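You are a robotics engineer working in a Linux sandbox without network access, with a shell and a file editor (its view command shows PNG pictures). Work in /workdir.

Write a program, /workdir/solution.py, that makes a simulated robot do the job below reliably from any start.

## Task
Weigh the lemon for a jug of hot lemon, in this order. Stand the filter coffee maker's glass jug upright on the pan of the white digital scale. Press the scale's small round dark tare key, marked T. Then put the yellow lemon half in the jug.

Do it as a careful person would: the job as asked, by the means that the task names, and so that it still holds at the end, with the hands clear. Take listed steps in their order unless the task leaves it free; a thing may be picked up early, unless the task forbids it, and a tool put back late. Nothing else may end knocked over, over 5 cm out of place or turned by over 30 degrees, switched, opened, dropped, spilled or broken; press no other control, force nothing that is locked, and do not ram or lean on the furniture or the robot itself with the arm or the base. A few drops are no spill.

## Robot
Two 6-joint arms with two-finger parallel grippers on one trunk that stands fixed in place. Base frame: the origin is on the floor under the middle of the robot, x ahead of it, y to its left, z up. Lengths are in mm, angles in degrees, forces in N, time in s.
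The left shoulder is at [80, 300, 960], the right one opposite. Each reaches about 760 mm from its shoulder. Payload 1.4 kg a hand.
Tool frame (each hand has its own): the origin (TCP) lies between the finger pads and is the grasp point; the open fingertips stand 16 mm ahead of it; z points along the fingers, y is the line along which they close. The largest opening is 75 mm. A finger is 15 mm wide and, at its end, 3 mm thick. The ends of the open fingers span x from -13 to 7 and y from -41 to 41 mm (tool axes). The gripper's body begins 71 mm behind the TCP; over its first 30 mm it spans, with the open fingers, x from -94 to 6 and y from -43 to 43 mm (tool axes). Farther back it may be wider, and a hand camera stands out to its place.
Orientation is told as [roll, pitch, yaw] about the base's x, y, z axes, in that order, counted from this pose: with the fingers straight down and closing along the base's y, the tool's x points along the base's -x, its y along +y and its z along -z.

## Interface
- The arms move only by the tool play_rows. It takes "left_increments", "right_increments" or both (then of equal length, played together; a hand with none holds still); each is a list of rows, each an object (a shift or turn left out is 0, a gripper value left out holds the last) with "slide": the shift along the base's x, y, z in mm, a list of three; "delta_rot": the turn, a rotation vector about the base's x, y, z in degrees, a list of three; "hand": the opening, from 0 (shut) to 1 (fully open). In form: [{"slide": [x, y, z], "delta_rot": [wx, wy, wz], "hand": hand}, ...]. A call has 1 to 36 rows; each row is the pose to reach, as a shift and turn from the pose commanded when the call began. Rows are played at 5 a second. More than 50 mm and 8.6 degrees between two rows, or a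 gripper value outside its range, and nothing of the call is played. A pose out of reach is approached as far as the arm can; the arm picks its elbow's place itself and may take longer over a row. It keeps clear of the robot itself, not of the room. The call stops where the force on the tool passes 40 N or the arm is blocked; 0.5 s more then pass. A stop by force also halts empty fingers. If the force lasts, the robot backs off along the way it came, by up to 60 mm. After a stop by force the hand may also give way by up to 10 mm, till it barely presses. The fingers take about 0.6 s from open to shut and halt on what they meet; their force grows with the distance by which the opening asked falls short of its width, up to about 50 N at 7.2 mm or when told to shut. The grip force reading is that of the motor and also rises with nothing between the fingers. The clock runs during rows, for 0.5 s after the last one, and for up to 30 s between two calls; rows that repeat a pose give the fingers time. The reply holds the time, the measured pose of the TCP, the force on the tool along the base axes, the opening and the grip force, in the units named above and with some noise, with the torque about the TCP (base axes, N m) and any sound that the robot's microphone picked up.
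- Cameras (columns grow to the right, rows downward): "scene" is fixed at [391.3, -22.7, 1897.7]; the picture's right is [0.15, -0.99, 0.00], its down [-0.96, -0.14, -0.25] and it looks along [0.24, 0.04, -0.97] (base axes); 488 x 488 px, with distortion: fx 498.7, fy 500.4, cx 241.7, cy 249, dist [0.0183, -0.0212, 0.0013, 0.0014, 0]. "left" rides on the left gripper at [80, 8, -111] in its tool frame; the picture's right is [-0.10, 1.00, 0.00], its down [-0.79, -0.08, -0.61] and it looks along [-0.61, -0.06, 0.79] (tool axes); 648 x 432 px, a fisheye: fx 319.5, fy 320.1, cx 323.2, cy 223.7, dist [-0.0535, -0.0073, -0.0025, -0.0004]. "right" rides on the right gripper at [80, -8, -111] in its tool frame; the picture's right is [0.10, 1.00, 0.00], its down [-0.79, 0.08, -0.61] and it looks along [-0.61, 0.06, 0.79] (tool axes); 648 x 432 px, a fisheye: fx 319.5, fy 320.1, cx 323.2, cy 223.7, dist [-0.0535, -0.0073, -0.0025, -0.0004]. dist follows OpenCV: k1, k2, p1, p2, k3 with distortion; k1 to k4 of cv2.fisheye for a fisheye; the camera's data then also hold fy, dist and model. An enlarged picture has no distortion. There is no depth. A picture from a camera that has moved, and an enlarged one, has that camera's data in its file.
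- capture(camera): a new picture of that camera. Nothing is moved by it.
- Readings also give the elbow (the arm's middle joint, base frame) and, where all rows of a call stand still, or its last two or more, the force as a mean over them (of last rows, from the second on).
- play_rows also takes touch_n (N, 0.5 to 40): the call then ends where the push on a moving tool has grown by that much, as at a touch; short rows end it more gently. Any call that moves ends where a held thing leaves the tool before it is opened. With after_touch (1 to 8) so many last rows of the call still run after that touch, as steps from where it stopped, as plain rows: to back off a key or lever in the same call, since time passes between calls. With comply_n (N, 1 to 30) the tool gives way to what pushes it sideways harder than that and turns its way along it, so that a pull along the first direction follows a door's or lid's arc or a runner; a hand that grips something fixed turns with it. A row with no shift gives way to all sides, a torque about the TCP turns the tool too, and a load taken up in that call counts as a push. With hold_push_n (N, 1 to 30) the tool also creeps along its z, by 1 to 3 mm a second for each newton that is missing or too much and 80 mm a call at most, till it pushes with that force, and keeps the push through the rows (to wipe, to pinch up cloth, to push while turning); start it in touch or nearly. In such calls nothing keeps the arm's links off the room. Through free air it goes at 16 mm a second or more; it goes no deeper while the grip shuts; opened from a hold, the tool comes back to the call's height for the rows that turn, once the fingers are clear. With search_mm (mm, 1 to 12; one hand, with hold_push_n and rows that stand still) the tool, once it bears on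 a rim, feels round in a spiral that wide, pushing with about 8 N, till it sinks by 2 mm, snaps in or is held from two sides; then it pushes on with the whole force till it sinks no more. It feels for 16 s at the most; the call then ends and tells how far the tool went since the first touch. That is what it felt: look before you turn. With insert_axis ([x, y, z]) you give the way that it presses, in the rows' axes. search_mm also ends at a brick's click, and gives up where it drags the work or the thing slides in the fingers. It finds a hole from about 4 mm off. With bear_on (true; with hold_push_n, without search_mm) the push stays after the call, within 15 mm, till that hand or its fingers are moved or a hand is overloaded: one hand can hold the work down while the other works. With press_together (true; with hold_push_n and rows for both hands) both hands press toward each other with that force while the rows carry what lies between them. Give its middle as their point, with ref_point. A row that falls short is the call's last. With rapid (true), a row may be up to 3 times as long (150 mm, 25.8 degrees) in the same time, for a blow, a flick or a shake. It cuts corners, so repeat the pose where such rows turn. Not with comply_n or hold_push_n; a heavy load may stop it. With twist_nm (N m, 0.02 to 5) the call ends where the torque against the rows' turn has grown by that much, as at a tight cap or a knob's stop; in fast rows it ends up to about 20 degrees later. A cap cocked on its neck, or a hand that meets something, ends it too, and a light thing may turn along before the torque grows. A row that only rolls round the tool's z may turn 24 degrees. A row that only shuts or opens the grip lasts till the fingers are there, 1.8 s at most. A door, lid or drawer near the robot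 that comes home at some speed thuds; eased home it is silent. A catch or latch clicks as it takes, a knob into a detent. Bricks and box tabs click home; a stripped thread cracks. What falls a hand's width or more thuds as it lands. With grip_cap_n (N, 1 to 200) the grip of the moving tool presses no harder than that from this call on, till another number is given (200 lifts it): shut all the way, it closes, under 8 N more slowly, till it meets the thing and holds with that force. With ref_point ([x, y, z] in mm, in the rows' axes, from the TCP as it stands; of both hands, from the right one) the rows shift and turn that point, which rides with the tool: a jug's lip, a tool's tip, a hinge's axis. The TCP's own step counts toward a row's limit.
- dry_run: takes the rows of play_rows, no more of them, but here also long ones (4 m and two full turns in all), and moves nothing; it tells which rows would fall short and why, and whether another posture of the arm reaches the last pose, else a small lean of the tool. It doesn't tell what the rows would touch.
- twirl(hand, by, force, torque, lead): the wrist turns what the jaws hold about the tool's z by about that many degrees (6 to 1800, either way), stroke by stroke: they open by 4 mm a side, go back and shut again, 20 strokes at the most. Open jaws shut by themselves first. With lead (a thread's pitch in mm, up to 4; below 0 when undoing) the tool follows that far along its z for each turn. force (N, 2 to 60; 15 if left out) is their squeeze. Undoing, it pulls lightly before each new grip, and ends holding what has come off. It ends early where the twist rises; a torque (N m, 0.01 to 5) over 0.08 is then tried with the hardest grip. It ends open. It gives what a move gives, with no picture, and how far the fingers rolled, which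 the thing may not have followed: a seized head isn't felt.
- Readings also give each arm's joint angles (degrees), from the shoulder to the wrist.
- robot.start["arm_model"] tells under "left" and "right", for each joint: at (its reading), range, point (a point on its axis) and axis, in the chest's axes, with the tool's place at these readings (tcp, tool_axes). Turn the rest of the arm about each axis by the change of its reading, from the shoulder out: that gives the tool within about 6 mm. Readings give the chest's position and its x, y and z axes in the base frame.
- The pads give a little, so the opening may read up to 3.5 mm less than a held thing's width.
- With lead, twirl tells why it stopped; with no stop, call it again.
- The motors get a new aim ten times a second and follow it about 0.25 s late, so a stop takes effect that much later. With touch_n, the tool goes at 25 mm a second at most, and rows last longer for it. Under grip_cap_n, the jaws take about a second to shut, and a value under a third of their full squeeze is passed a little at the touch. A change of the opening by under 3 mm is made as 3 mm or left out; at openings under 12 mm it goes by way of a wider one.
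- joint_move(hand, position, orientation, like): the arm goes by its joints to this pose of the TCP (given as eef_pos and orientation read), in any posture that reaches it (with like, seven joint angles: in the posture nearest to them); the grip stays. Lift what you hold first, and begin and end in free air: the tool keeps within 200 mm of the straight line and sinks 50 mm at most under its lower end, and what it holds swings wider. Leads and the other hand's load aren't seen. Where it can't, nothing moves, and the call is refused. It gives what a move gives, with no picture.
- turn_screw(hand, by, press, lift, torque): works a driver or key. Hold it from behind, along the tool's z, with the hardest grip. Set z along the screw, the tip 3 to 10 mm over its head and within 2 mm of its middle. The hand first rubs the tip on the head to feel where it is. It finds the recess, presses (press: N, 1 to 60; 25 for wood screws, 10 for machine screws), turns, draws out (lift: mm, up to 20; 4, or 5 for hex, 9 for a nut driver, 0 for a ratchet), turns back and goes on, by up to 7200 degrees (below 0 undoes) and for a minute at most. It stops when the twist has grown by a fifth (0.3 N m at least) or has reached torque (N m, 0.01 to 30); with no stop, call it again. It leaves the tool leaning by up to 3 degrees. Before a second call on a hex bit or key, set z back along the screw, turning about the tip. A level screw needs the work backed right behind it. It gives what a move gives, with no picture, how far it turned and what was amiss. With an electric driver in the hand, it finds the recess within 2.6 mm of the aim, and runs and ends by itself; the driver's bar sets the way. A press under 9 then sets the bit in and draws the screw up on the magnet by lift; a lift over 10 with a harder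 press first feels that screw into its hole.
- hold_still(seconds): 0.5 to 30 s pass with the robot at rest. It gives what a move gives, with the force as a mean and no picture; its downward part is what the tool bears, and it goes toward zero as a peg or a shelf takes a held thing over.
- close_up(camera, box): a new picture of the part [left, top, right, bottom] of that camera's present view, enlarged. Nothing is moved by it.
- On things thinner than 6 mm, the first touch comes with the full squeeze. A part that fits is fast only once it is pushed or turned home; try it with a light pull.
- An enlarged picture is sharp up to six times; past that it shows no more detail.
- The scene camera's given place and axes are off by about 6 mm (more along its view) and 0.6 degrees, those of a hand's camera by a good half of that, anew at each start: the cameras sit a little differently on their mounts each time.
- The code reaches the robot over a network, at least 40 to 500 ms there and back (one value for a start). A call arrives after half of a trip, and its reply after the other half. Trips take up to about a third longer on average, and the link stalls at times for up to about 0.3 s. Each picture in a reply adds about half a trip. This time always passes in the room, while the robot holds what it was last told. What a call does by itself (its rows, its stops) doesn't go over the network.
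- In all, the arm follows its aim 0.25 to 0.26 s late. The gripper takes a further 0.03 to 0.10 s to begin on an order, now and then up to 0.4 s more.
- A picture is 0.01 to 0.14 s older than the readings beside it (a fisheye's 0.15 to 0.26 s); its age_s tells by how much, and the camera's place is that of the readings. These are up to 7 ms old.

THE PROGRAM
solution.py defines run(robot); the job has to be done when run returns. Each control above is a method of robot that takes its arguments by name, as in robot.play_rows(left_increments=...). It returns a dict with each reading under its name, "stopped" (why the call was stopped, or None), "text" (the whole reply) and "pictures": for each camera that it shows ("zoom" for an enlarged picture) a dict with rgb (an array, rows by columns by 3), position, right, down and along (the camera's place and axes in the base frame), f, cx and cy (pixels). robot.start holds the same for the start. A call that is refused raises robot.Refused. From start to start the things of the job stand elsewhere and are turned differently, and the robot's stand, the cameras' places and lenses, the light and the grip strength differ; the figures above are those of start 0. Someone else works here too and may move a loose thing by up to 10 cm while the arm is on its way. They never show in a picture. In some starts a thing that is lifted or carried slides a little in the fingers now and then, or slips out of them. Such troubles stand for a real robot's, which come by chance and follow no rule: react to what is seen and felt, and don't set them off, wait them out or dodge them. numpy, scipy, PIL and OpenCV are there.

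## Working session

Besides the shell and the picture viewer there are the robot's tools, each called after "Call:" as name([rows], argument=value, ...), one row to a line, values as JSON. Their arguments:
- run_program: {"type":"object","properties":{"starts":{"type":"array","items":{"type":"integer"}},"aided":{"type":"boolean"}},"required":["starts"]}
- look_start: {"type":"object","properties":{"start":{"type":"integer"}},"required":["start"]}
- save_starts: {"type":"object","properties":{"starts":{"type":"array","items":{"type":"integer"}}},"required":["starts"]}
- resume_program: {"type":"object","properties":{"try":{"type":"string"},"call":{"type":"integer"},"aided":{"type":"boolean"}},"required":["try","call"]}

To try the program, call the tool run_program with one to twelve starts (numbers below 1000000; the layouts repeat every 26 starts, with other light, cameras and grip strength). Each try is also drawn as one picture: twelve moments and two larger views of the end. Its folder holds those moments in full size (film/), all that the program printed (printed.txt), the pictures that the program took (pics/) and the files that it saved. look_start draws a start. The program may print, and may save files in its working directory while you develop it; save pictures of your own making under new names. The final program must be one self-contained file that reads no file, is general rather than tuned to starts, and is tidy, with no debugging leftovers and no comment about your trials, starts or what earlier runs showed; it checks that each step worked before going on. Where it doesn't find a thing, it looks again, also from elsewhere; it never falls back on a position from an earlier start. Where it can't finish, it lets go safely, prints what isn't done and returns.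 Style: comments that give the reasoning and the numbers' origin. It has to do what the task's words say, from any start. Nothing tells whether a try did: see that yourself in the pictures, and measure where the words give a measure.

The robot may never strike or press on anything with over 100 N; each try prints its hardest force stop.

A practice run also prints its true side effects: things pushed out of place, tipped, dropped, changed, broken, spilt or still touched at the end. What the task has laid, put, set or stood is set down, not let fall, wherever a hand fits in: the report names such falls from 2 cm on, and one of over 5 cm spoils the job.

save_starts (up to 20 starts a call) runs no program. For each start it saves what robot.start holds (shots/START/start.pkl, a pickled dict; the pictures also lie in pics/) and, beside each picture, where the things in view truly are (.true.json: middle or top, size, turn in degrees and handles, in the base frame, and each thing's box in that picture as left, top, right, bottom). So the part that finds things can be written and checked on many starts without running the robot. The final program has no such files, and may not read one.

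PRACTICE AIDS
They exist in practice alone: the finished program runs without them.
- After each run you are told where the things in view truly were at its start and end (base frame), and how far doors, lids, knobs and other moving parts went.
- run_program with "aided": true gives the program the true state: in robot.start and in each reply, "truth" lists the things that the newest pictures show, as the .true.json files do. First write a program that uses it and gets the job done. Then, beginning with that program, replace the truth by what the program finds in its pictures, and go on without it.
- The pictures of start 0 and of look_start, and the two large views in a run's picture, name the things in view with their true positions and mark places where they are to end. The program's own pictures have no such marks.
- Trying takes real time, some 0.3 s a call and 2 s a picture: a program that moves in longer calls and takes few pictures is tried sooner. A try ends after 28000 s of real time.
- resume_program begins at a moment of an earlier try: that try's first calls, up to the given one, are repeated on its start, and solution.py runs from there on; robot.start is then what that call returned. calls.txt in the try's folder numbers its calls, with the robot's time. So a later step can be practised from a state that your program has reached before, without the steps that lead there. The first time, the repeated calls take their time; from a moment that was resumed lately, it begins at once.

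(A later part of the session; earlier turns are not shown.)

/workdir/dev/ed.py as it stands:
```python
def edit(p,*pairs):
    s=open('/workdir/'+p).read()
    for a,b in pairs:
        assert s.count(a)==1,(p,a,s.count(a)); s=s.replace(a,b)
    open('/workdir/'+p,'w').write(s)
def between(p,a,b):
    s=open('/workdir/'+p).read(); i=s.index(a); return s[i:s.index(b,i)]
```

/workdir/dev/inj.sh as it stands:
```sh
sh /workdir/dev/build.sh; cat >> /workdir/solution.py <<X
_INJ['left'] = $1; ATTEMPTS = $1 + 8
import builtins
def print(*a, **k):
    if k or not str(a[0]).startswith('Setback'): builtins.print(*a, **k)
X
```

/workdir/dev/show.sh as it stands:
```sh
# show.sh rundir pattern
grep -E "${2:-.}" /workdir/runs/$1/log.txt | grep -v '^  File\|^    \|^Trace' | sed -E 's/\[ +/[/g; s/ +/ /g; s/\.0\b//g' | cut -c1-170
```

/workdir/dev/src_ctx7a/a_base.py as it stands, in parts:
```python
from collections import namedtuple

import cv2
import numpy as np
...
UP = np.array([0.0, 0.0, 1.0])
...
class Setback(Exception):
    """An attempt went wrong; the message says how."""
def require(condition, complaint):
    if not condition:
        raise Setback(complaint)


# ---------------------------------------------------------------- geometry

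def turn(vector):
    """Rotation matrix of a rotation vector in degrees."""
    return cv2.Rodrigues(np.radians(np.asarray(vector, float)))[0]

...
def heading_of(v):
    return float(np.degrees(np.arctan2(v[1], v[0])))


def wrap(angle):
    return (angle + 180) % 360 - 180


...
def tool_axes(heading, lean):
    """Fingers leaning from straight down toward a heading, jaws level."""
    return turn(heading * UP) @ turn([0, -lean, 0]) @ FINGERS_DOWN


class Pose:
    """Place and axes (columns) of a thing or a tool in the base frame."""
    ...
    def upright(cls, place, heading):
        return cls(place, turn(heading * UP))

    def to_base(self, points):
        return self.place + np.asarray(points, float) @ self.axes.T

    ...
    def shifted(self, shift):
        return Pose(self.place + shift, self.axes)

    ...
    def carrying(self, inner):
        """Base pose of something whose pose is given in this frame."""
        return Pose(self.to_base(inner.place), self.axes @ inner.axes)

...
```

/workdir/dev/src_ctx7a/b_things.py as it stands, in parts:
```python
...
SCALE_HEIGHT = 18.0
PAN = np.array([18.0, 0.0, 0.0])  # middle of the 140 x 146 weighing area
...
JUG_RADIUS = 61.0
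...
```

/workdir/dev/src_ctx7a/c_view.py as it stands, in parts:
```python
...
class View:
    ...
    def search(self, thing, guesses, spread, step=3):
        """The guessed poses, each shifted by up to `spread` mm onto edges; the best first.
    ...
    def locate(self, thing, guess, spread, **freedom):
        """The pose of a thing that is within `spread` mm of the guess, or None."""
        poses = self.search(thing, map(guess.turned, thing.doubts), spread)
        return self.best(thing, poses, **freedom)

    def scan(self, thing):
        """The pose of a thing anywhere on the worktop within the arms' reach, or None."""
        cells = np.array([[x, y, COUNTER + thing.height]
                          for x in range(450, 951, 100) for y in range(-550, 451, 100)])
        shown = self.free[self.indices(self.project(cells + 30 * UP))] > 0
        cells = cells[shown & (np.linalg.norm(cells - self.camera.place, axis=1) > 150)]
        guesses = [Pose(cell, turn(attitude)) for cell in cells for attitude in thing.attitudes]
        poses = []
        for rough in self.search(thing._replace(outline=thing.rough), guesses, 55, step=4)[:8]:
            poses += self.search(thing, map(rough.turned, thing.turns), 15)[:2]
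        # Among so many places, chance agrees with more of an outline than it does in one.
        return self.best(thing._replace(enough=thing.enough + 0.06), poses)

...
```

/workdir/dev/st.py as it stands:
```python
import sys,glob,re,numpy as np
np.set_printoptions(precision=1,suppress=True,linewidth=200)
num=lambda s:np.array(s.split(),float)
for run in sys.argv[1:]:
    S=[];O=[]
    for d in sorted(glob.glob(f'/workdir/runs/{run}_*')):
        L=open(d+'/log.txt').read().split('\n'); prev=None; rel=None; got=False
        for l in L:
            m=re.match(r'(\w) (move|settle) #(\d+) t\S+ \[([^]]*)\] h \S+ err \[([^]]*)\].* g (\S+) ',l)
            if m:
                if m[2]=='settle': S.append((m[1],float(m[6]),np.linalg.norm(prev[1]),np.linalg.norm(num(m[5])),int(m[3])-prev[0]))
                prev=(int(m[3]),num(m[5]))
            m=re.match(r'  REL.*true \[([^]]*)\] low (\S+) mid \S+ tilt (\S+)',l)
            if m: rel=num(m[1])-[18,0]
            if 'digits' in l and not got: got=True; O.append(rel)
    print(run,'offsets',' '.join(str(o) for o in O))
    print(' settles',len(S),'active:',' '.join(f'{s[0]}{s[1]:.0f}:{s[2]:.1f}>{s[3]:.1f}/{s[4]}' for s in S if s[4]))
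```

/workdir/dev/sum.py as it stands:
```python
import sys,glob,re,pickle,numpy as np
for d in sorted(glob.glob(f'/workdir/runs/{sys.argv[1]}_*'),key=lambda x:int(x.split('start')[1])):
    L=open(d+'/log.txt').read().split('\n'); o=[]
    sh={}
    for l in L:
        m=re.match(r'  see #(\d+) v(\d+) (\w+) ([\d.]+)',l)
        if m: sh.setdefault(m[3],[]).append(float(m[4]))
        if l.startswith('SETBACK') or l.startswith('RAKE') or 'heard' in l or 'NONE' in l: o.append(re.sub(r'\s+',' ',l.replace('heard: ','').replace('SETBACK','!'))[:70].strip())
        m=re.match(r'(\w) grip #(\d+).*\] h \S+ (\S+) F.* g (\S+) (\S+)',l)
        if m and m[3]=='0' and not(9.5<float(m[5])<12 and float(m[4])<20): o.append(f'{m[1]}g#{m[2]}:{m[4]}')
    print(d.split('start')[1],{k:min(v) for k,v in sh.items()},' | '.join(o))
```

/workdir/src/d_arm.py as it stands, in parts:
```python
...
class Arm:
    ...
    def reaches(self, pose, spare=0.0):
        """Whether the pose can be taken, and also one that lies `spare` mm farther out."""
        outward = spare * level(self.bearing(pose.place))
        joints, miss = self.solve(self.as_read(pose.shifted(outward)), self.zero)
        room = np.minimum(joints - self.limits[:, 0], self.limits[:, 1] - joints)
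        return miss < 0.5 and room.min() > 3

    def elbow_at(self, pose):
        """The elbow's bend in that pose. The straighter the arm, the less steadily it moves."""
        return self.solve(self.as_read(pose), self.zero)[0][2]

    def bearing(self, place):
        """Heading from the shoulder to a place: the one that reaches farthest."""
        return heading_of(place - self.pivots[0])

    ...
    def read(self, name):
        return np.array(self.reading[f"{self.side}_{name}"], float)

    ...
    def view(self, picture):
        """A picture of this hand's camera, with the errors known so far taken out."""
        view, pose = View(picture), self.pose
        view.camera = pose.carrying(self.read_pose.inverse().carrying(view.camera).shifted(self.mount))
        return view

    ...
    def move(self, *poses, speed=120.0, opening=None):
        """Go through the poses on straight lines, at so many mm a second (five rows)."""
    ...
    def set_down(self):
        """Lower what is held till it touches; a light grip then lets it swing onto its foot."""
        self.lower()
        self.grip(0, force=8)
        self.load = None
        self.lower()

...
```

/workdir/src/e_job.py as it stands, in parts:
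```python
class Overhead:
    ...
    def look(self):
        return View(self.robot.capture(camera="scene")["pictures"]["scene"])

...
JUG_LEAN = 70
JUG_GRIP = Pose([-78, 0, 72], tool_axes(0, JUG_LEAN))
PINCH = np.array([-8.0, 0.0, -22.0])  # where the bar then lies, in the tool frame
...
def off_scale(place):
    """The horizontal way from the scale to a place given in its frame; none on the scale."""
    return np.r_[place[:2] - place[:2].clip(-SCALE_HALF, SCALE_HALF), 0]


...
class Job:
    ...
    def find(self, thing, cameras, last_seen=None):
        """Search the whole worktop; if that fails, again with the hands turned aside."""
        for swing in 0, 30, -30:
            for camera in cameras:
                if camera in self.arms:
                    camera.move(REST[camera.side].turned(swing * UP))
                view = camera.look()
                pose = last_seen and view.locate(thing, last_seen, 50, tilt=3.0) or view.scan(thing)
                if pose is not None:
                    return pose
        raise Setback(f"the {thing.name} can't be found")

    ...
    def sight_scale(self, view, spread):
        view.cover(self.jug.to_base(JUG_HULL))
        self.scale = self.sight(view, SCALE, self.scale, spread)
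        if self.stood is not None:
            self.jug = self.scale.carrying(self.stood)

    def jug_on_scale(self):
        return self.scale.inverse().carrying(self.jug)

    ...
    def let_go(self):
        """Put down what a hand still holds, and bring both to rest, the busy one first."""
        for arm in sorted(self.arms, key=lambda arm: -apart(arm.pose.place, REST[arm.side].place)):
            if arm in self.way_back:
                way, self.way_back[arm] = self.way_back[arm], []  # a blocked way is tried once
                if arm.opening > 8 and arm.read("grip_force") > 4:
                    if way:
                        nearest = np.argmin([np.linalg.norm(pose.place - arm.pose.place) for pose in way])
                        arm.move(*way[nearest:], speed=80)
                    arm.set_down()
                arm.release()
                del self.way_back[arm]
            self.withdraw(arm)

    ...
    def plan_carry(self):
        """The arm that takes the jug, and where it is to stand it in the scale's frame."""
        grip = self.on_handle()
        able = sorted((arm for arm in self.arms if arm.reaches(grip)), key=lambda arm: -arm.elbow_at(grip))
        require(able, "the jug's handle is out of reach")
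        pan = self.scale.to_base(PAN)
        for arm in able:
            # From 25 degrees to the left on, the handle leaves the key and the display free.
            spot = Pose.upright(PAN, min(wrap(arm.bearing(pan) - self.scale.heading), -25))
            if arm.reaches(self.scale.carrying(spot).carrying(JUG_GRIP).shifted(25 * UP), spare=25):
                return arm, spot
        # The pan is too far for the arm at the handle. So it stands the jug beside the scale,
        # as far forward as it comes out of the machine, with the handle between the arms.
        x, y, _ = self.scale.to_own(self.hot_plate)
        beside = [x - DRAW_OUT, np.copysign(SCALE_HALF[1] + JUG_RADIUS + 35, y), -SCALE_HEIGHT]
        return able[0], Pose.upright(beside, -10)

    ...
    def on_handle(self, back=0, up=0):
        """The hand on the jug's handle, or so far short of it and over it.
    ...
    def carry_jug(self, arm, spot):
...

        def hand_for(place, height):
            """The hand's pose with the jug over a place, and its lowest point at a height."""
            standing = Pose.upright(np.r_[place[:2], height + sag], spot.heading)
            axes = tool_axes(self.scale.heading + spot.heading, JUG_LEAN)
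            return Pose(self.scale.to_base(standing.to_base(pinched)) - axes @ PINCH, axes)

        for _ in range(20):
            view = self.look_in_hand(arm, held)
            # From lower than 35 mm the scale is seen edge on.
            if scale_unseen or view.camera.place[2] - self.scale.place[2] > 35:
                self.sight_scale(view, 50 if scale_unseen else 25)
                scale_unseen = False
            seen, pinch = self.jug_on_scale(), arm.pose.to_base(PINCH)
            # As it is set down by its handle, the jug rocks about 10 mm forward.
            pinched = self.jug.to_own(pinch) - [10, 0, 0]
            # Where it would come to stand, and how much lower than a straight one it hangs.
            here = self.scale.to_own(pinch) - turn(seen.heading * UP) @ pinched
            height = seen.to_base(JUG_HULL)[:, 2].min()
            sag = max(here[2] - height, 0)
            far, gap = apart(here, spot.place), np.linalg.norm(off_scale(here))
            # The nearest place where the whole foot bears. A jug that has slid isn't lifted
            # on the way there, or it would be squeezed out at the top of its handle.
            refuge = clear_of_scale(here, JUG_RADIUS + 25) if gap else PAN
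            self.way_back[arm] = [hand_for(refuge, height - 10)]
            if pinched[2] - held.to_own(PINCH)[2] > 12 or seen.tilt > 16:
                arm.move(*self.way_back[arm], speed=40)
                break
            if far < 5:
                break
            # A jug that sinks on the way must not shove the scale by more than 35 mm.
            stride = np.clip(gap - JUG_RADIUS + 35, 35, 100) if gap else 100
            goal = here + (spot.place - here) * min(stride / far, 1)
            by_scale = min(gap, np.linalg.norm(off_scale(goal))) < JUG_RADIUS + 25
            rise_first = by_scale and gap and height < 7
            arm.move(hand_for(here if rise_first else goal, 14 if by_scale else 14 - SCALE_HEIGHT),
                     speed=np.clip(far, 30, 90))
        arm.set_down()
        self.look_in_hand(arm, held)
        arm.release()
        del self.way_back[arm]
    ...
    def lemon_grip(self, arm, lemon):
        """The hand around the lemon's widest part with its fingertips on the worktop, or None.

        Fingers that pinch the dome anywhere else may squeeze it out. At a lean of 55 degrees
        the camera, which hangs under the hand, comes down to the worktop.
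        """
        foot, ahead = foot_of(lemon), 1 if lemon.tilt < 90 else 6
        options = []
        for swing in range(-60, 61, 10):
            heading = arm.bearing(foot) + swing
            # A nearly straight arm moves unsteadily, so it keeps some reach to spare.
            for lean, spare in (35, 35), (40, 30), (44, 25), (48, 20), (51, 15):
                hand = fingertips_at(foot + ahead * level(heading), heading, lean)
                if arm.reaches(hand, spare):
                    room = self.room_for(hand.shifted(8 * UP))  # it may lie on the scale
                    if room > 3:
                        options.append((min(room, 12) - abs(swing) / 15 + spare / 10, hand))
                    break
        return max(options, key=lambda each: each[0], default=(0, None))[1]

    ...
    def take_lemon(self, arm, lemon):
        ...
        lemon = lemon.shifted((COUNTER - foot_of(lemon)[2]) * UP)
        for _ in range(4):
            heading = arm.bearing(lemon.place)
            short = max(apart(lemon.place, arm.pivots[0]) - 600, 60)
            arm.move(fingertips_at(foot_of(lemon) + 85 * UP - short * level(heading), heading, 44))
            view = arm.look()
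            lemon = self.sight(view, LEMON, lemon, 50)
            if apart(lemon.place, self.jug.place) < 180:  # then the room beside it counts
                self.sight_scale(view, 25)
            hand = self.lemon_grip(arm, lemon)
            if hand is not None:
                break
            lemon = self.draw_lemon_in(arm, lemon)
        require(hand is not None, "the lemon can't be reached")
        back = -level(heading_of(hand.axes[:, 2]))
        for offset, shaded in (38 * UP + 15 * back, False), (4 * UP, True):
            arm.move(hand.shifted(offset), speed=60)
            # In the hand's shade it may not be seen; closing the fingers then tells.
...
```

```bash
cd /workdir; python dev/sum.py 029; python dev/st.py 029 | head -1; sh dev/show.sh 029_start5 '.' | sed -n '8,100p'
```

```text
5 {'fingers': 0.56, 'scale': 0.63, 'jug': 0.2, 'lemon': 0.81} lg#18:12.5 | lg#30:13.0 | see #43 v17 jug 0.20 [593.1 -33.6 787.9] h -17.2 tilt 1.3 true [632.5 | ! the jug isn't seen where it should be | rg#60:12.4 | ! a pose is out of reach | rg#66:13.0 | see #81 v26 jug 0.33 [631.2 43.1 797.4] h -12.1 tilt 0.7 true [633.6 | lg#90:12.4 | lg#99:13.0 | rg#117:12.4 | 162 click | rg#182:49.0 | 190 thud
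16 {'fingers': 0.53, 'scale': 0.6, 'jug': 0.43, 'lemon': 0.04} lg#18:12.5 | lg#32:12.9 | rg#50:12.1 | rg#67:12.9 | 92 click | see #107 v44 lemon 0.04 [ 541.4 -419.1 794.6] h -2.7 tilt 9.0 true [5 | ! the lemon has been moved | rg#124:48.4 | 132 thud
17 {'fingers': 0.6, 'scale': 0.66, 'jug': 0.44, 'lemon': 0.85} lg#18:12.4 | rg#48:12.6 | 90 click | rg#110:48.8 | 118 thud
18 {'fingers': 0.54, 'scale': 0.41, 'jug': 0.46, 'lemon': 0.76} lg#18:12.5 | rg#49:12.5 | 94 click | see #107 v46 scale 0.41 [ 661.3 -314.4 805. ] h 0.2 tilt 0.4 true [66 | ! the scale isn't seen where it should be | rg#124:50.3 | 132 thud
22 {'fingers': 0.51, 'scale': 0.62, 'jug': 0.46, 'lemon': 0.85} lg#18:13.0 | rg#51:12.6 | 95 click | rg#115:48.7 | 123 thud
25 {'fingers': 0.53, 'scale': 0.62, 'jug': 0.45, 'lemon': 0.07} lg#18:12.5 | rg#47:12.4 | 89 click | see #104 v44 lemon 0.07 [ 703.1 -381.2 792.6] h 6.6 tilt 2.4 true [61 | ! the lemon has been moved | rg#121:49.0
029 offsets [ 3.8 -0.1] [0.6 5.5] [10.4 -1.9] [-3.6  1.1] [ 3.4 -1.9] [-8.4  1.5]
l move #10 t17.3 [570.4 161.7 959.4] h 10 err [0.2 -0.3 0.3] [-0.1 0.3 -0.3] F [-3.8 2.6 0. ] g 75 0
 see #12 v4 jug 0.59 [759.8 196.3 837.4] h 10.7 tilt 0.9 true [764. 206.1] z [828, 956] h 12 tilt 0 
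l move #13 t21.6 [628.8 171.4 915.6] h 11 err [0.6 0.4 -0.8] [0.1 0.3 -0. ] F [-4.9 1. 0.7] g 75 0.1
 see #14 v5 jug 0.59 [759.5 200. 836.8] h 10.8 tilt 1.1 true [764. 206.1] z [828, 956] h 12 tilt 0 
l move #15 t24.6 [666.2 181.7 907.4] h 11 err [-0.7 -0.4 0.1] [0.1 -0. -0.1] F [-5.9 1. 0.8] g 75 0.1
 see #16 v6 jug 0.61 [760.3 200.2 836.5] h 10.3 tilt 1.5 true [764. 206.1] z [828, 956] h 12 tilt 0 
l move #17 t27.4 [681.4 185.2 906.3] h 10 err [-0.4 -0.4 -0.2] [-0.1 -0.2 0.1] F [-6.2 0.2 1.2] g 75 0.1
l grip #18 t29.4 [682.2 185.8 906.2] h 10 0 F [-5.3 1.5 1. ] g 12.5 60.1
l move #19 t31.3 [682.8 186.9 910.6] h 10 err [0.6 1.1 -3.6] [0.2 0.1 0.1] F [-0.1 -0.6 -6.4] g 12.5 59.8
l move #20 t37.2 [533.1 205.7 899.7] h -25 err [0.6 1.3 -1.5] [0.1 0.2 0.4] F [-4.1 0. -2.1] g 12.5 59.5
 see #21 v7 jug 0.59 [606.4 172.7 829.6] h -24.8 tilt 1.8 true [604.6 176.4] z [819, 955] h -23 tilt 2 
 see #21 v8 scale 0.73 [652.4 -208.4 805.7] h -2.6 tilt 1.3 true [660, -208, 799] -90 tilt 0 
 REL [-62.6 378.9 19. ] tilt 0.9 true [-55.4 384.4] low 11 mid 15 tilt 2
l move #22 t41.4 [515.8 89.5 875.8] h -13 err [0.3 0.4 -0.3] [0.4 0.1 -0.2] F [-3. 2.7 -1.9] g 12.5 59.8
 see #23 v9 jug 0.51 [595. 72.9 806.4] h -12.9 tilt 2.9 true [596. 79.3] z [793, 927] h -11 tilt 2 
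 see #23 v10 scale 0.72 [650.8 -214.8 817.7] h -2.1 tilt 1.1 true [660, -208, 799] -90 tilt 0 
 REL [-66.5 285.4 -9.5] tilt 1.9 true [-64. 287.3] low -15 mid -12 tilt 2
l move #24 t45.3 [501.8 -10.2 884.8] h -12 err [-0. 0.7 1.2] [-0. -0.2 -0.4] F [-3. 3.5 -2.8] g 12.5 60.2
 see #25 v11 jug 0.56 [579.4 -26.2 816.1] h -12.4 tilt 2.1 true [584. -18.7] z [800, 933] h -11 tilt 1 
 REL [-78.3 185.8 0.3] tilt 1 true [-76. 189.3] low -8 mid -5 tilt 1
l move #26 t47.8 [500.4 -9.3 876.4] h -12 err [-1.4 0.9 -1.4] [0.2 0.2 -0. ] F [-0.3 0.8 -0.3] g 12.5 59.9
l move #27 t49.5 [504.1 -11.4 873.2] h -12 err [2.3 -1.2 2.4] [-0.3 -0.4 0.2] F [-3.8 3.3 0.7] g 12.5 59.7
l move #28 t51.2 [503.5 -13.8 870.5] h -13 err [1.7 -3.6 6.7] [-0.6 -1.2 -0.1] F [0.8 0.6 0.4] g 12.5 60
l move #29 t52.9 [506.4 -12.3 869.9] h -13 err [4.6 -2.1 13.1] [-1.4 -2. 0.3] F [-0.3 -0.4 1.9] g 12.5 60.3
l grip #30 t54.3 [506.4 -12.3 869.9] h -12 0 F [-1.3 -0.1 2.1] g 13 8.5
l move #31 t56 [506.7 -13.6 868.3] h -13 err [0.3 -1.3 5.4] [-0.5 -0.6 -0.3] F [-1.5 -0.3 4.7] g 13 9.1
l move #32 t57.6 [510.5 -15.7 867.9] h -12 err [4.1 -3.4 12. ] [-1.1 -1.4 0.2] F [-3.5 1.1 5.3] g 13 9.7
 see #33 v12 jug 0.45 [597.2 -32.1 804.6] h -10.2 tilt 7.6 true [593.3 -22.4] z [787, 924] h -8 tilt 2 
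l grip #35 t61.4 [510.2 -16.6 868.5] h -12 75 F [-0.4 0.2 1.4] g 75 0.1
l move #36 t63.9 [462.2 -5.8 879.7] h -13 err [-1. 0.4 -2.5] [0.5 0.4 -0.3] F [3.8 -2.3 -2. ] g 75 0
l move #37 t66.6 [412.6 0.6 937. ] h -10 err [0.4 -0.5 0.4] [0. -0.1 -0.2] F [0.3 -0.9 -1.6] g 75 0.2
 see #38 v13 jug 0.58 [589.6 -33.8 801.7] h -9.4 tilt 0.7 true [596.3 -23. ] z [790, 918] h -7 tilt 0 
 see #38 v14 scale 0.80 [647.7 -218.5 823.5] h -1.3 tilt 0.9 true [660, -208, 799] -90 tilt 0 
 REL [-62.7 183.5 -19.4] tilt 0.3 true [-63.7 185. ] low -18 mid -18 tilt 0
l move #39 t69.3 [403.7 -1.6 920.8] h -10 err [0.1 0.9 -2.1] [0.2 0.3 -0.3] F [0. -0.9 3. ] g 75 0
 see #41 v15 jug 0.59 [588.1 -32.3 800.4] h -9.4 tilt 0.5 true [596.3 -23. ] z [790, 918] h -7 tilt 0 
 see #41 v16 scale 0.78 [648.8 -219.2 820.6] h -1.4 tilt 1.1 true [660, -208, 799] -90 tilt 0 
l move #42 t73.3 [457.7 -11.1 879.5] h -9 err [1. 0.1 -0.8] [0.1 -0.2 0. ] F [-2.6 1.4 1.8] g 75 0
 see #43 v17 jug 0.20 [593.1 -33.6 787.9] h -17.2 tilt 1.3 true [632.5 60.7] z [790, 918] h -3 tilt 0 NONE
SETBACK the jug isn't seen where it should be
l move #44 t76.3 [383.1 0.1 904.1] h -9 err [-0.3 -0.8 -2.4] [0.1 0.1 -0.2] F [3.3 -2.4 -2.2] g 75 0.2
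l move #45 t80.4 [458.6 250.2 969.8] h -0 err [-1.4 0.2 -0.2] [0.1 -0.3 -0.3] F [-0.1 -0.6 -2.3] g 75 0
l go_by_joints #46 t81.5 [458.6 249.4 970.2] h -0 err [-1.4 -0.6 0.2] [0.2 -0.1 -0.1] F [-2.9 2. -1.1] g 75 0.1
 see #48 v18 scale 0.87 [665.1 -202.5 818.3] h 0.1 tilt 0.1 true [660, -208, 799] -90 tilt 0 
l move #49 t86.4 [459.8 249.8 968.1] h -0 err [-0.2 -0.2 -1.9] [-0.3 0.2 -0.1] F [-2.3 1.7 -1.2] g 75 0
 see #50 v19 jug 0.37 [619. 37.7 796.1] h -15 tilt 0.6 true [632.5 60.7] z [790, 918] h -3 tilt 0 
l move #51 t90 [460.2 369.1 970. ] h 0 err [0.2 -0.9 0. ] [-0.2 -0. 0.3] F [-2.5 -2.5 -0.8] g 75 0.2
r move #52 t95.3 [437.9 85.9 916.6] h -15 err [-0.1 -0.1 -2.2] [0.1 0.3 -0. ] F [-0.8 -6.2 -0.6] g 75 0
 see #54 v20 jug 0.58 [628.3 65.9 796.2] h -2.3 tilt 0.4 true [632.5 60.7] z [790, 918] h -3 tilt 0 
 see #54 v21 scale 0.74 [660.1 -199.3 819.5] h 0.2 tilt 1.2 true [660, -208, 799] -90 tilt 0 
r move #55 t99.9 [493.9 70.5 874.9] h -3 err [-2. -0.6 -1.9] [-0.5 0.2 -0.1] F [-0.1 -0.5 1.9] g 75 0
 see #56 v22 jug 0.53 [630.6 62.1 795. ] h -2.6 tilt 0.5 true [632.5 60.7] z [790, 918] h -3 tilt 0 
r move #57 t102.8 [538.2 66.6 866.1] h -3 err [1. 0.1 -0.4] [0.2 0.1 -0.1] F [-4.8 -4. 1.2] g 75 0
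 see #58 v23 jug 0.49 [632.2 62. 795. ] h -2.7 tilt 1 true [632.5 60.7] z [790, 918] h -3 tilt 0 
r move #59 t105.3 [553.7 66.3 865.6] h -3 err [0.7 0.5 0. ] [0.2 -0.1 -0.1] F [-3.4 -3.5 1.6] g 75 0.1
r grip #60 t107.2 [554.7 67.4 866.5] h -3 0 F [-3.6 -3.9 2.3] g 12.4 60.2
r move #61 t109.4 [555. 67.4 884.1] h -3 err [0.3 0. -2.4] [0.1 -0.1 -0. ] F [0.4 -0.1 -6.4] g 12.4 60
 see #62 v24 jug 0.57 [635.4 61.5 816.2] h -3.4 tilt 4.3 true [632.4 61.3] z [805, 934] h -4 tilt 0 
 REL [-23.6 260.9 0.5] tilt 3.1 true [-27.6 269.3] low -3 mid -3 tilt 0
SETBACK a pose is out of reach
r move #62 t109.4 [555. 67.4 884.1] h -3 err [-6.5 -30.4 -17.8] [0. -1.5 22.1] F [0.4 -0.1 -6.4] g 12.4 60
r move #63 t113.5 [558.4 92.6 868.3] h -23 err [-3.6 -4.8 -6.9] [0.2 -1.9 1.8] F [3.3 5.4 -0.7] g 12.4 59.9
r move #64 t115.1 [557.5 92.4 868.2] h -23 err [-0.9 -0.2 6.9] [-0. -0.6 -0.4] F [-3.2 -3.8 -2.1] g 12.4 60.2
r move #65 t116.8 [561.1 91.3 866.5] h -23 err [2.7 -1.3 12.2] [-0. -1.5 -0.7] F [-4.1 -7. 0.7] g 12.4 60.6
r grip #66 t118.2 [561.5 91.6 866.5] h -23 0 F [-5. -4.5 0.2] g 13 9.3
r move #67 t119.8 [562.1 92.9 865.4] h -23 err [0.6 1.3 5.9] [0. -0.4 0.1] F [-4.3 -4.1 3.6] g 13 9.5
r move #68 t121.5 [562.2 94.2 864.5] h -23 err [0.7 2.6 12. ] [0. -1.9 -0.4] F [-1.6 0.4 4.6] g 13 9.9
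r grip #70 t124.3 [561.3 95. 861.9] h -24 75 F [-0.5 -2.1 -0.6] g 75 0.1
r move #71 t126.8 [491.2 125.4 890.4] h -23 err [0.6 -0.5 7.5] [0.8 -0.1 0.8] F [-0.9 -1.5 0.2] g 75 0.1
r move #72 t132.6 [399.4 -299.3 971.8] h -0 err [-0.6 0.7 1.8] [0. -0.4 -0.2] F [-0.1 1.8 -1.4] g 75 0
r go_by_joints #73 t133.6 [399.2 -299.2 970.9] h -0 err [-0.8 0.8 0.9] [-0.1 -0.3 -0.1] F [-1.3 -0.3 0.5] g 75 0.1
l move #75 t136.7 [406.7 369.7 996.5] h 0 err [0.5 0.8 1.4] [0.1 -0.1 0.1] F [3.1 0.2 0.7] g 75 0
l move #76 t139.6 [459.5 250.7 967. ] h 0 err [-0.5 0.7 -3. ] [0.2 0.8 -0.1] F [-3.4 1.7 0.1] g 75 0.1
l go_by_joints #77 t140.7 [459.5 250.2 967.6] h -0 err [-0.5 0.2 -2.4] [0.2 0.6 -0.2] F [1.6 -0.7 -0.6] g 75 0.1
 see #79 v25 scale 0.87 [665.2 -202.6 818.1] h 0.1 tilt 0.2 true [660, -208, 799] -90 tilt 0 
l move #80 t145.1 [460.1 249.6 969.5] h 0 err [0.1 -0.4 -0.5] [-0.1 0.1 0.2] F [2.9 -0.7 -0.8] g 75 0.1
 see #81 v26 jug 0.33 [631.2 43.1 797.4] h -12.1 tilt 0.7 true [633.6 54.5] z [790, 918] h -28 tilt 0 NONE
 see #81 v27 jug 0.56 [625. 47.1 797.9] h -30.7 tilt 0.4 true [633.6 54.5] z [790, 918] h -28 tilt 0 
l move #82 t151.1 [461.7 144.7 917.6] h -30 err [-1. 1.6 -1.7] [0.3 0.2 0.1] F [-1. 1.7 1.9] g 75 0.1
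 see #84 v28 jug 0.59 [628.3 45.1 797.3] h -30.4 tilt 0.6 true [633.6 54.5] z [790, 918] h -28 tilt 0 
 see #84 v29 scale 0.76 [641. -210.6 819.6] h -3 tilt 1.1 true [660, -208, 799] -90 tilt 0 
l move #85 t155.2 [512.8 112. 875.1] h -30 err [-0.1 -0.3 -1.7] [-0.1 0.1 -0.1] F [-2.4 2. 1.8] g 75 0.1
 see #86 v30 jug 0.54 [628.7 46.2 796.3] h -30.5 tilt 0.6 true [633.6 54.5] z [790, 918] h -28 tilt 0 
l move #87 t158.2 [548.4 92.3 868. ] h -31 err [0.7 -1. 0.4] [0.1 0.2 -0.4] F [-3.2 2.4 1.5] g 75 0
 see #88 v31 jug 0.52 [630.7 46.1 796.5] h -30.3 tilt 1 true [633.6 54.5] z [790, 918] h -28 tilt 0 
l move #89 t160.7 [562.4 84.2 866.6] h -30 err [0.3 -1.5 -0.6] [0.1 0. -0.1] F [-3.8 2.2 2.9] g 75 0
l grip #90 t162.5 [562.5 84.5 865.7] h -30 0 F [-2.5 1.9 2.2] g 12.4 59.4
l move #91 t164.7 [563.6 84.1 884.6] h -30 err [1.1 -0.4 -1.1] [-0. -0.3 0.2] F [-1.6 -0.3 -6.2] g 12.4 60
 see #92 v32 jug 0.56 [634.9 43.9 819.5] h -30.3 tilt 4.5 true [633.8 52.9] z [806, 935] h -27 tilt 0 
 REL [-19.7 253.8 2.6] tilt 3.5 true [-26.2 260.9] low -2 mid -1 tilt 0
l move #93 t168.8 [497.5 -5.9 883.3] h -13 err [0.8 -0.9 0.5] [-0.1 -0. -0. ] F [-3.8 3.4 -1.2] g 12.4 59.9
 see #94 v33 jug 0.54 [576.9 -24. 818.1] h -13.2 tilt 4.2 true [579. -14.7] z [800, 934] h -11 tilt 2 
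 REL [-73.9 182.9 1.5] tilt 3.3 true [-81. 193.3] low -8 mid -5 tilt 2
```

```bash
cd /workdir && sh dev/show.sh 029_start18 '.' | grep -n -B12 -A12 SETBACK
```

```text
112- see #96 v40 scale 0.63 [662.5 -309.2 805.1] h 0.9 tilt 0.3 true [660, -312, 799] -90 tilt 0 
113- digits 97 1
114-r move #98 t166 [524. -356. 922.7] h -7 err [0.6 1.2 -2. ] [0.1 0.1 -0. ] F [4.7 -0.2 0. ] g 0 21.7
115-r move #99 t169.2 [400.2 -299.8 971.1] h -0 err [0.2 0.2 1.1] [-0. 0. -0.1] F [2.5 -1.7 0.3] g 74.5 0
116-r go_by_joints #100 t170.3 [399.2 -300. 970.1] h -0 err [-0.8 0. 0.1] [-0. 0.1 -0.1] F [-0.9 -1.7 -0.1] g 74.5 0.1
117- see #102 v42 scale 0.85 [657.7 -312.1 826.3] h -0.3 tilt 0.5 true [660, -312, 799] -90 tilt 0 
118- INJUG False 103 true [700, -477, 803] 17 tilt 0
119-r move #104 t172.9 [401.4 -300.4 968.8] h -0 err [1.4 -0.4 -1.2] [-0.1 0.3 -0.2] F [-3. -0.4 -2.6] g 74.5 0
120- see #105 v44 lemon 0.91 [712.5 -476.4 782.8] h 1.3 tilt 1.7 true [700, -477, 803] 17 tilt 0 
121-r move #106 t178.2 [633.5 -456.1 888.9] h -15 err [0.7 -1.2 -0.7] [0.1 0.1 -0.2] F [-5.3 2.3 -0.2] g 74.5 0
122- see #107 v45 lemon 0.89 [702.8 -478.6 787.9] h -2.8 tilt 0.5 true [700, -477, 803] 17 tilt 0 
123- see #107 v46 scale 0.41 [661.3 -314.4 805. ] h 0.2 tilt 0.4 true [660, -312, 799] -90 tilt 0 NONE
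124:SETBACK the scale isn't seen where it should be
125-r move #108 t181.7 [581.1 -442.1 944.3] h -15 err [1.1 -0.5 -2.2] [-0. 0. -0.1] F [5.2 -1.5 -0.3] g 74.5 0.1
126-r move #109 t185.3 [399.8 -299.6 971.3] h -0 err [-0.2 0.4 1.3] [-0.2 -0.2 -0.2] F [2.4 -0.2 -0.1] g 74.5 0
127-r go_by_joints #110 t186.3 [400. -299.8 971.3] h -0 err [0. 0.2 1.3] [-0.2 -0.2 -0.2] F [0.6 -0.3 1.2] g 74.5 0.1
128- see #112 v47 scale 0.85 [657.6 -312.1 826.3] h -0.3 tilt 0.5 true [660, -312, 799] -90 tilt 0 
129- INJUG False 113 true [700, -477, 803] 17 tilt 0
130-r move #114 t188.9 [400. -300.5 969.5] h 0 err [0. -0.5 -0.5] [-0. 0.1 0.1] F [-0.7 0.9 1. ] g 74.5 0.1
131- see #115 v49 lemon 0.90 [710.5 -476.6 783.3] h 1.4 tilt 0.9 true [700, -477, 803] 17 tilt 0 
132-r move #116 t194.1 [632.5 -456.3 889.1] h -15 err [-0.1 -0.8 -0.5] [0.1 0.2 -0.3] F [-6.8 1.9 -0.7] g 74.5 0.1
133- see #117 v50 lemon 0.89 [702.8 -479. 787.8] h 5.6 tilt 0.7 true [700, -477, 803] 17 tilt 0 
134- see #117 v51 scale 0.46 [661.4 -315. 805.1] h 0.1 tilt 0.4 true [660, -312, 799] -90 tilt 0 
135-r move #118 t198.6 [681.7 -476.4 838.8] h -6 err [1. 0.5 -0.4] [0.1 -0. -0.3] F [-7. 2.5 1. ] g 74.5 0.1
136- see #119 v52 lemon 0.89 [702.7 -479. 788.1] h 8.6 tilt 0.6 true [700, -477, 803] 17 tilt 0 
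```

```bash
cd /workdir && python - <<'E'
exec(open('/workdir/dev/ed.py').read())
edit('src/a_base.py',("from collections import namedtuple\n","from collections import namedtuple\nfrom contextlib import suppress\n"))
edit('src/c_view.py',
('''    def scan(self, thing):
        """The pose of a thing anywhere on the worktop within the arms' reach, or None."""
''','''    def scan(self, thing, last_seen=None):
        """The pose of a thing anywhere on the worktop within the arms' reach, or None.

        If it was last seen leaning, it is looked for in that attitude, too.
        """
'''),
('''        poses = []
        for rough''','''        poses = self.search(thing, map(last_seen.turned, thing.doubts), 50) if last_seen else []
        for rough'''),
('''enough=thing.enough + 0.06), poses)''','''enough=thing.enough + 0.06), poses, tilt=last_seen and 3.0)'''))
edit('src/e_job.py',
('''                view = camera.look()
                pose = last_seen and view.locate(thing, last_seen, 50, tilt=3.0) or view.scan(thing)
''','''                pose = camera.look().scan(thing, last_seen)
'''),
(between('src/e_job.py','        grip = self.on_handle()\n        able','        # The pan is too far'),
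'''        grip = self.on_handle()
        able = [arm for arm in self.arms if arm.reaches(grip) and arm.reaches(self.on_handle(110, 50))]
        require(able, "the jug's handle is out of reach")
        pan, options = self.scale.to_base(PAN), []
        for arm in able:
            # From 25 degrees to the left on, the handle leaves the key and the display free.
            spot = Pose.upright(PAN, min(wrap(arm.bearing(pan) - self.scale.heading), -25))
            over_pan = self.scale.carrying(spot).carrying(JUG_GRIP).shifted(25 * UP)
            if arm.reaches(over_pan, spare=25):
                options.append((min(arm.elbow_at(grip), arm.elbow_at(over_pan)), (arm, spot)))
        if options:
            return best_of(options)
'''),
('''        return able[0], Pose.upright(beside, -10)''','''        return max(able, key=lambda arm: arm.elbow_at(grip)), Pose.upright(beside, -10)'''),
('''        return max(options, key=lambda each: each[0], default=(0, None))[1]''','''        return best_of(options)'''),
('''        def hand_for(place, height):
            """The hand's pose with the jug over a place, and its lowest point at a height."""
            standing = Pose.upright(np.r_[place[:2], height + sag], spot.heading)
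            axes = tool_axes(self.scale.heading + spot.heading, JUG_LEAN)
''','''        def hand_for(place, height, heading):
            """The hand's pose with the jug over a place, and its lowest point at a height."""
            standing = Pose.upright(np.r_[place[:2], height + sag], heading)
            axes = tool_axes(self.scale.heading + heading, JUG_LEAN)
'''),
('''            seen, pinch = self.jug_on_scale(), arm.pose.to_base(PINCH)
''','''            seen, pinch = self.jug_on_scale(), arm.pose.to_base(PINCH)
            heading = heading_of(arm.pose.axes[:, 2] @ self.scale.axes)
'''),
("[hand_for(refuge, height - 10)]","[hand_for(refuge, height - 10, heading)]"),
(between('src/e_job.py','            goal = here + (spot.place','        arm.set_down()\n        self.look_in_hand'),
'''            part = min(stride / far, 1)
            goal = here + part * (spot.place - here)
            by_scale = min(gap, np.linalg.norm(off_scale(goal))) < JUG_RADIUS + 25
            if by_scale and gap and height < 7:  # it rises before it goes over the scale's edge
                part, goal = 0, here
            arm.move(hand_for(goal, 14 if by_scale else 14 - SCALE_HEIGHT,
                              heading + part * wrap(spot.heading - heading)), speed=np.clip(far, 30, 90))
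'''),
('''                self.sight_scale(view, 25)
            hand = self.lemon_grip''','''                with suppress(Setback):  # too little of it may show; this hand saw it at the key
                    self.sight_scale(view, 25)
            hand = self.lemon_grip'''))
edit('src/a_base.py',('''        raise Setback(complaint)

''','''        raise Setback(complaint)


def best_of(options):
    """From pairs of a merit and a choice, the choice with the highest merit; None of none."""
    return max(options, key=lambda option: option[0], default=(0, None))[1]

'''))
E
sh dev/build.sh; grep -n "def carry_jug" -A62 src/e_job.py | tail -42
```

```text
259-            """The hand's pose with the jug over a place, and its lowest point at a height."""
260-            standing = Pose.upright(np.r_[place[:2], height + sag], heading)
261-            axes = tool_axes(self.scale.heading + heading, JUG_LEAN)
262-            return Pose(self.scale.to_base(standing.to_base(pinched)) - axes @ PINCH, axes)
263-
264-        for _ in range(20):
265-            view = self.look_in_hand(arm, held)
266-            # From lower than 35 mm the scale is seen edge on.
267-            if scale_unseen or view.camera.place[2] - self.scale.place[2] > 35:
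268-                self.sight_scale(view, 50 if scale_unseen else 25)
269-                scale_unseen = False
270-            seen, pinch = self.jug_on_scale(), arm.pose.to_base(PINCH)
271-            heading = heading_of(arm.pose.axes[:, 2] @ self.scale.axes)
272-            # As it is set down by its handle, the jug rocks about 10 mm forward.
273-            pinched = self.jug.to_own(pinch) - [10, 0, 0]
274-            # Where it would come to stand, and how much lower than a straight one it hangs.
275-            here = self.scale.to_own(pinch) - turn(seen.heading * UP) @ pinched
276-            height = seen.to_base(JUG_HULL)[:, 2].min()
277-            sag = max(here[2] - height, 0)
278-            far, gap = apart(here, spot.place), np.linalg.norm(off_scale(here))
279-            # The nearest place where the whole foot bears. A jug that has slid isn't lifted
280-            # on the way there, or it would be squeezed out at the top of its handle.
281-            refuge = clear_of_scale(here, JUG_RADIUS + 25) if gap else PAN
282-            self.way_back[arm] = [hand_for(refuge, height - 10, heading)]
283-            if pinched[2] - held.to_own(PINCH)[2] > 12 or seen.tilt > 16:
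284-                arm.move(*self.way_back[arm], speed=40)
285-                break
286-            if far < 5:
287-                break
288-            # A jug that sinks on the way must not shove the scale by more than 35 mm.
289-            stride = np.clip(gap - JUG_RADIUS + 35, 35, 100) if gap else 100
290-            part = min(stride / far, 1)
291-            goal = here + part * (spot.place - here)
292-            by_scale = min(gap, np.linalg.norm(off_scale(goal))) < JUG_RADIUS + 25
293-            if by_scale and gap and height < 7:  # it rises before it goes over the scale's edge
294-                part, goal = 0, here
295-            arm.move(hand_for(goal, 14 if by_scale else 14 - SCALE_HEIGHT,
296-                              heading + part * wrap(spot.heading - heading)), speed=np.clip(far, 30, 90))
297-        arm.set_down()
298-        self.look_in_hand(arm, held)
299-        arm.release()
300-        del self.way_back[arm]
```

```bash
cd /workdir && python - <<'E'
exec(open('/workdir/dev/ed.py').read())
edit('src/e_job.py',
(between('src/e_job.py','        def hand_for(place, height, heading)','            return Pose(self.scale.to_base(standing'),
'''        def hand_for(place, height, swing=0):
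            """The hand's pose with the jug swung, over a place, and its lowest point at a height."""
            standing = Pose.upright(np.r_[place[:2], height + sag], seen.heading + swing)
            axes = tool_axes(heading_of(arm.pose.axes[:, 2]) + swing, JUG_LEAN)
'''),
('''            heading = heading_of(arm.pose.axes[:, 2] @ self.scale.axes)
''',''),
("[hand_for(refuge, height - 10, heading)]","[hand_for(refuge, height - 10)]"),
('''            arm.move(hand_for(goal, 14 if by_scale else 14 - SCALE_HEIGHT,
                              heading + part * wrap(spot.heading - heading)), speed=np.clip(far, 30, 90))
''','''            swing = part * wrap(spot.heading - seen.heading)
            arm.move(hand_for(goal, 14 if by_scale else 14 - SCALE_HEIGHT, swing),
                     speed=np.clip(far, 30, 90))
'''))
E
sh dev/inj.sh 4; tail -5 solution.py
```

```text
        pickle.dump(({k: v for k, v in robot.start.items() if k != 'pictures'}, _views, _moves), open('log.pkl', 'wb'))
_INJ['left'] = 4; ATTEMPTS = 4 + 8
import builtins
def print(*a, **k):
    if k or not str(a[0]).startswith('Setback'): builtins.print(*a, **k)
```

Call:
run_program(starts=[5,12,7,20], aided=true)

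```text
start 5: the program ran to its end; ended at 367 s after 209 calls; force stops 0; side effects: none; picture: runs/030_start5/film.png
truly, at the start (base frame, mm): coffee jug middle [740.0, 201.0, 892.0], turned -168.0 degrees; kitchen scale pan top [678.0, -208.0, 808.0], turned -90.0 degrees; kitchen scale tare button middle [574.0, -263.0, 809.0], slid to -0.0 (shut 0.0, open 2.0); lemon half middle [669.0, -362.0, 803.0], turned -174.0 degrees; kitchen scale middle [660.0, -208.0, 799.0], turned -90.0 degrees; corner cupboard second drawer middle [643.0, -300.0, 678.0], slid to 0.0 (shut 0.0, open 266.0); coffee maker switch middle [714.0, 286.0, 814.0], turned to 0.0 degrees (shut 0.0, open 50.0); corner cupboard first drawer middle [643.0, 100.0, 678.0], slid to 0.0 (shut 0.0, open 266.0); coffee filter cone middle [764.0, 206.0, 1023.0], turned -148.0 degrees; filter coffee maker middle [789.0, 166.0, 944.0], turned -148.0 degrees
truly, at the end (base frame, mm): coffee jug middle [657.0, -192.0, 872.0], turned 150.0 degrees; kitchen scale pan top [678.0, -208.0, 808.0], turned -90.0 degrees; kitchen scale tare button middle [574.0, -263.0, 809.0], slid to -0.0 (shut 0.0, open 2.0); lemon half middle [677.0, -205.0, 825.0], turned 160.0 degrees; coffee maker switch middle [714.0, 286.0, 814.0], turned to 0.0 degrees (shut 0.0, open 50.0); coffee filter cone middle [764.0, 206.0, 1023.0], turned -148.0 degrees; kitchen scale middle [660.0, -208.0, 799.0], turned -90.0 degrees; filter coffee maker middle [789.0, 166.0, 944.0], turned -148.0 degrees; corner cupboard first drawer middle [643.0, 100.0, 678.0], slid to 0.0 (shut 0.0, open 266.0); corner cupboard second drawer middle [643.0, -300.0, 678.0], slid to 0.0 (shut 0.0, open 266.0); mug middle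 [783.0, 197.0, 1228.0], turned -170.0 degrees
truly, parts that move: kitchen scale tare button slides from 0 (shut) to 2 (open) mm: -0 at the start, -0 to 2 on the way, -0 at the end; corner cupboard second drawer slides from 0 (shut) to 266 (open) mm: 0 at the start, 0 to 0 on the way, 0 at the end; coffee maker switch turns from 0 (shut) to 50 (open) degrees: 0 at the start, 0 to 0 on the way, 0 at the end; corner cupboard first drawer slides from 0 (shut) to 266 (open) mm: 0 at the start, 0 to 0 on the way, 0 at the end
Done: the jug stands on the tared scale, with the lemon in it.

start 12: the program ran to its end; ended at 386 s after 220 calls; force stops 0; side effects: none; picture: runs/030_start12/film.png
truly, at the start (base frame, mm): coffee jug middle [690.0, 251.0, 892.0], turned -168.0 degrees; kitchen scale pan top [628.0, -42.0, 808.0], turned -90.0 degrees; kitchen scale tare button middle [524.0, -97.0, 809.0], slid to -0.0 (shut 0.0, open 2.0); lemon half middle [711.0, -194.0, 803.0], turned -110.0 degrees; coffee maker switch middle [664.0, 336.0, 814.0], turned to 0.0 degrees (shut 0.0, open 50.0); corner cupboard second drawer middle [593.0, -250.0, 678.0], slid to 0.0 (shut 0.0, open 266.0); corner cupboard first drawer middle [593.0, 150.0, 678.0], slid to 0.0 (shut 0.0, open 266.0); kitchen scale middle [610.0, -42.0, 799.0], turned -90.0 degrees; coffee filter cone middle [714.0, 256.0, 1023.0], turned -148.0 degrees; filter coffee maker middle [739.0, 216.0, 944.0], turned -148.0 degrees
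truly, at the end (base frame, mm): coffee jug middle [613.0, -25.0, 872.0], turned 151.0 degrees; kitchen scale pan top [628.0, -42.0, 808.0], turned -90.0 degrees; kitchen scale tare button middle [524.0, -97.0, 809.0], slid to -0.0 (shut 0.0, open 2.0); lemon half middle [633.0, -36.0, 825.0], turned -83.0 degrees; coffee filter cone middle [714.0, 256.0, 1023.0], turned -148.0 degrees; coffee maker switch middle [664.0, 336.0, 814.0], turned to 0.0 degrees (shut 0.0, open 50.0); filter coffee maker middle [739.0, 216.0, 944.0], turned -148.0 degrees; corner cupboard second drawer middle [593.0, -250.0, 678.0], slid to 0.0 (shut 0.0, open 266.0); corner cupboard first drawer middle [593.0, 150.0, 678.0], slid to 0.0 (shut 0.0, open 266.0); kitchen scale middle [610.0, -42.0, 799.0], turned -90.0 degrees; mug middle [733.0, 247.0, 1228.0], turned -170.0 degrees; mug middle [733.0, 132.0, 1228.0], turned -170.0 degrees; mug middle [733.0, 17.0, 1228.0], turned -170.0 degrees
truly, parts that move: kitchen scale tare button slides from 0 (shut) to 2 (open) mm: -0 at the start, -0 to 2 on the way, -0 at the end; coffee maker switch turns from 0 (shut) to 50 (open) degrees: 0 at the start, 0 to 0 on the way, 0 at the end; corner cupboard second drawer slides from 0 (shut) to 266 (open) mm: 0 at the start, 0 to 0 on the way, 0 at the end; corner cupboard first drawer slides from 0 (shut) to 266 (open) mm: 0 at the start, 0 to 0 on the way, 0 at the end
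Done: the jug stands on the tared scale, with the lemon in it.

start 7: the program ran to its end; ended at 285 s after 204 calls; force stops 0; side effects: none; picture: runs/030_start7/film.png
truly, at the start (base frame, mm): coffee jug middle [740.0, 201.0, 892.0], turned -168.0 degrees; kitchen scale pan top [645.0, -150.0, 808.0], turned -90.0 degrees; kitchen scale tare button middle [541.0, -205.0, 809.0], slid to -0.0 (shut 0.0, open 2.0); lemon half middle [654.0, -458.0, 803.0], turned -37.0 degrees; kitchen scale middle [627.0, -150.0, 799.0], turned -90.0 degrees; corner cupboard second drawer middle [643.0, -300.0, 678.0], slid to 0.0 (shut 0.0, open 266.0); coffee maker switch middle [714.0, 286.0, 814.0], turned to 0.0 degrees (shut 0.0, open 50.0); corner cupboard first drawer middle [643.0, 100.0, 678.0], slid to 0.0 (shut 0.0, open 266.0); coffee filter cone middle [764.0, 206.0, 1023.0], turned -148.0 degrees; filter coffee maker middle [789.0, 166.0, 944.0], turned -148.0 degrees
truly, at the end (base frame, mm): coffee jug middle [623.0, -136.0, 872.0], turned 145.0 degrees; kitchen scale pan top [645.0, -150.0, 808.0], turned -90.0 degrees; kitchen scale tare button middle [541.0, -205.0, 809.0], slid to -0.0 (shut 0.0, open 2.0); lemon half middle [641.0, -149.0, 825.0], turned 34.0 degrees; coffee maker switch middle [714.0, 286.0, 814.0], turned to 0.0 degrees (shut 0.0, open 50.0); coffee filter cone middle [764.0, 206.0, 1023.0], turned -148.0 degrees; kitchen scale middle [627.0, -150.0, 799.0], turned -90.0 degrees; filter coffee maker middle [789.0, 166.0, 944.0], turned -148.0 degrees; corner cupboard second drawer middle [643.0, -300.0, 678.0], slid to 0.0 (shut 0.0, open 266.0); corner cupboard first drawer middle [643.0, 100.0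, 678.0], slid to 0.0 (shut 0.0, open 266.0); mug middle [783.0, 197.0, 1228.0], turned -170.0 degrees
truly, parts that move: kitchen scale tare button slides from 0 (shut) to 2 (open) mm: -0 at the start, -0 to 2 on the way, -0 at the end; corner cupboard second drawer slides from 0 (shut) to 266 (open) mm: 0 at the start, 0 to 0 on the way, 0 at the end; coffee maker switch turns from 0 (shut) to 50 (open) degrees: 0 at the start, 0 to 0 on the way, 0 at the end; corner cupboard first drawer slides from 0 (shut) to 266 (open) mm: 0 at the start, 0 to 0 on the way, 0 at the end
Done: the jug stands on the tared scale, with the lemon in it.

start 20: the program ran to its end; ended at 318 s after 224 calls; force stops 0; side effects: none; picture: runs/030_start20/film.png
truly, at the start (base frame, mm): coffee jug middle [740.0, 201.0, 892.0], turned -168.0 degrees; kitchen scale pan top [678.0, -302.0, 808.0], turned -90.0 degrees; kitchen scale tare button middle [574.0, -357.0, 809.0], slid to -0.0 (shut 0.0, open 2.0); lemon half middle [560.0, -447.0, 803.0], turned -170.0 degrees; kitchen scale middle [660.0, -302.0, 799.0], turned -90.0 degrees; corner cupboard second drawer middle [643.0, -300.0, 678.0], slid to 0.0 (shut 0.0, open 266.0); coffee maker switch middle [714.0, 286.0, 814.0], turned to 0.0 degrees (shut 0.0, open 50.0); corner cupboard first drawer middle [643.0, 100.0, 678.0], slid to 0.0 (shut 0.0, open 266.0); coffee filter cone middle [764.0, 206.0, 1023.0], turned -148.0 degrees; filter coffee maker middle [789.0, 166.0, 944.0], turned -148.0 degrees
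truly, at the end (base frame, mm): coffee jug middle [664.0, -290.0, 872.0], turned 151.0 degrees; kitchen scale pan top [678.0, -302.0, 808.0], turned -90.0 degrees; kitchen scale tare button middle [574.0, -357.0, 809.0], slid to -0.0 (shut 0.0, open 2.0); lemon half middle [687.0, -300.0, 825.0], turned -54.0 degrees; coffee maker switch middle [714.0, 286.0, 814.0], turned to 0.0 degrees (shut 0.0, open 50.0); kitchen scale middle [660.0, -302.0, 799.0], turned -90.0 degrees; coffee filter cone middle [764.0, 206.0, 1023.0], turned -148.0 degrees; filter coffee maker middle [789.0, 166.0, 944.0], turned -148.0 degrees; corner cupboard first drawer middle [643.0, 100.0, 678.0], slid to 0.0 (shut 0.0, open 266.0); corner cupboard second drawer middle [643.0, -300.0, 678.0], slid to 0.0 (shut 0.0, open 266.0); mug middle [783.0, 197.0, 1228.0], turned -170.0 degrees
truly, parts that move: kitchen scale tare button slides from 0 (shut) to 2 (open) mm: -0 at the start, -0 to 2 on the way, -0 at the end; corner cupboard second drawer slides from 0 (shut) to 266 (open) mm: 0 at the start, 0 to 0 on the way, 0 at the end; coffee maker switch turns from 0 (shut) to 50 (open) degrees: 0 at the start, 0 to 0 on the way, 0 at the end; corner cupboard first drawer slides from 0 (shut) to 266 (open) mm: 0 at the start, 0 to 0 on the way, 0 at the end
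Done: the jug stands on the tared scale, with the lemon in it.
```

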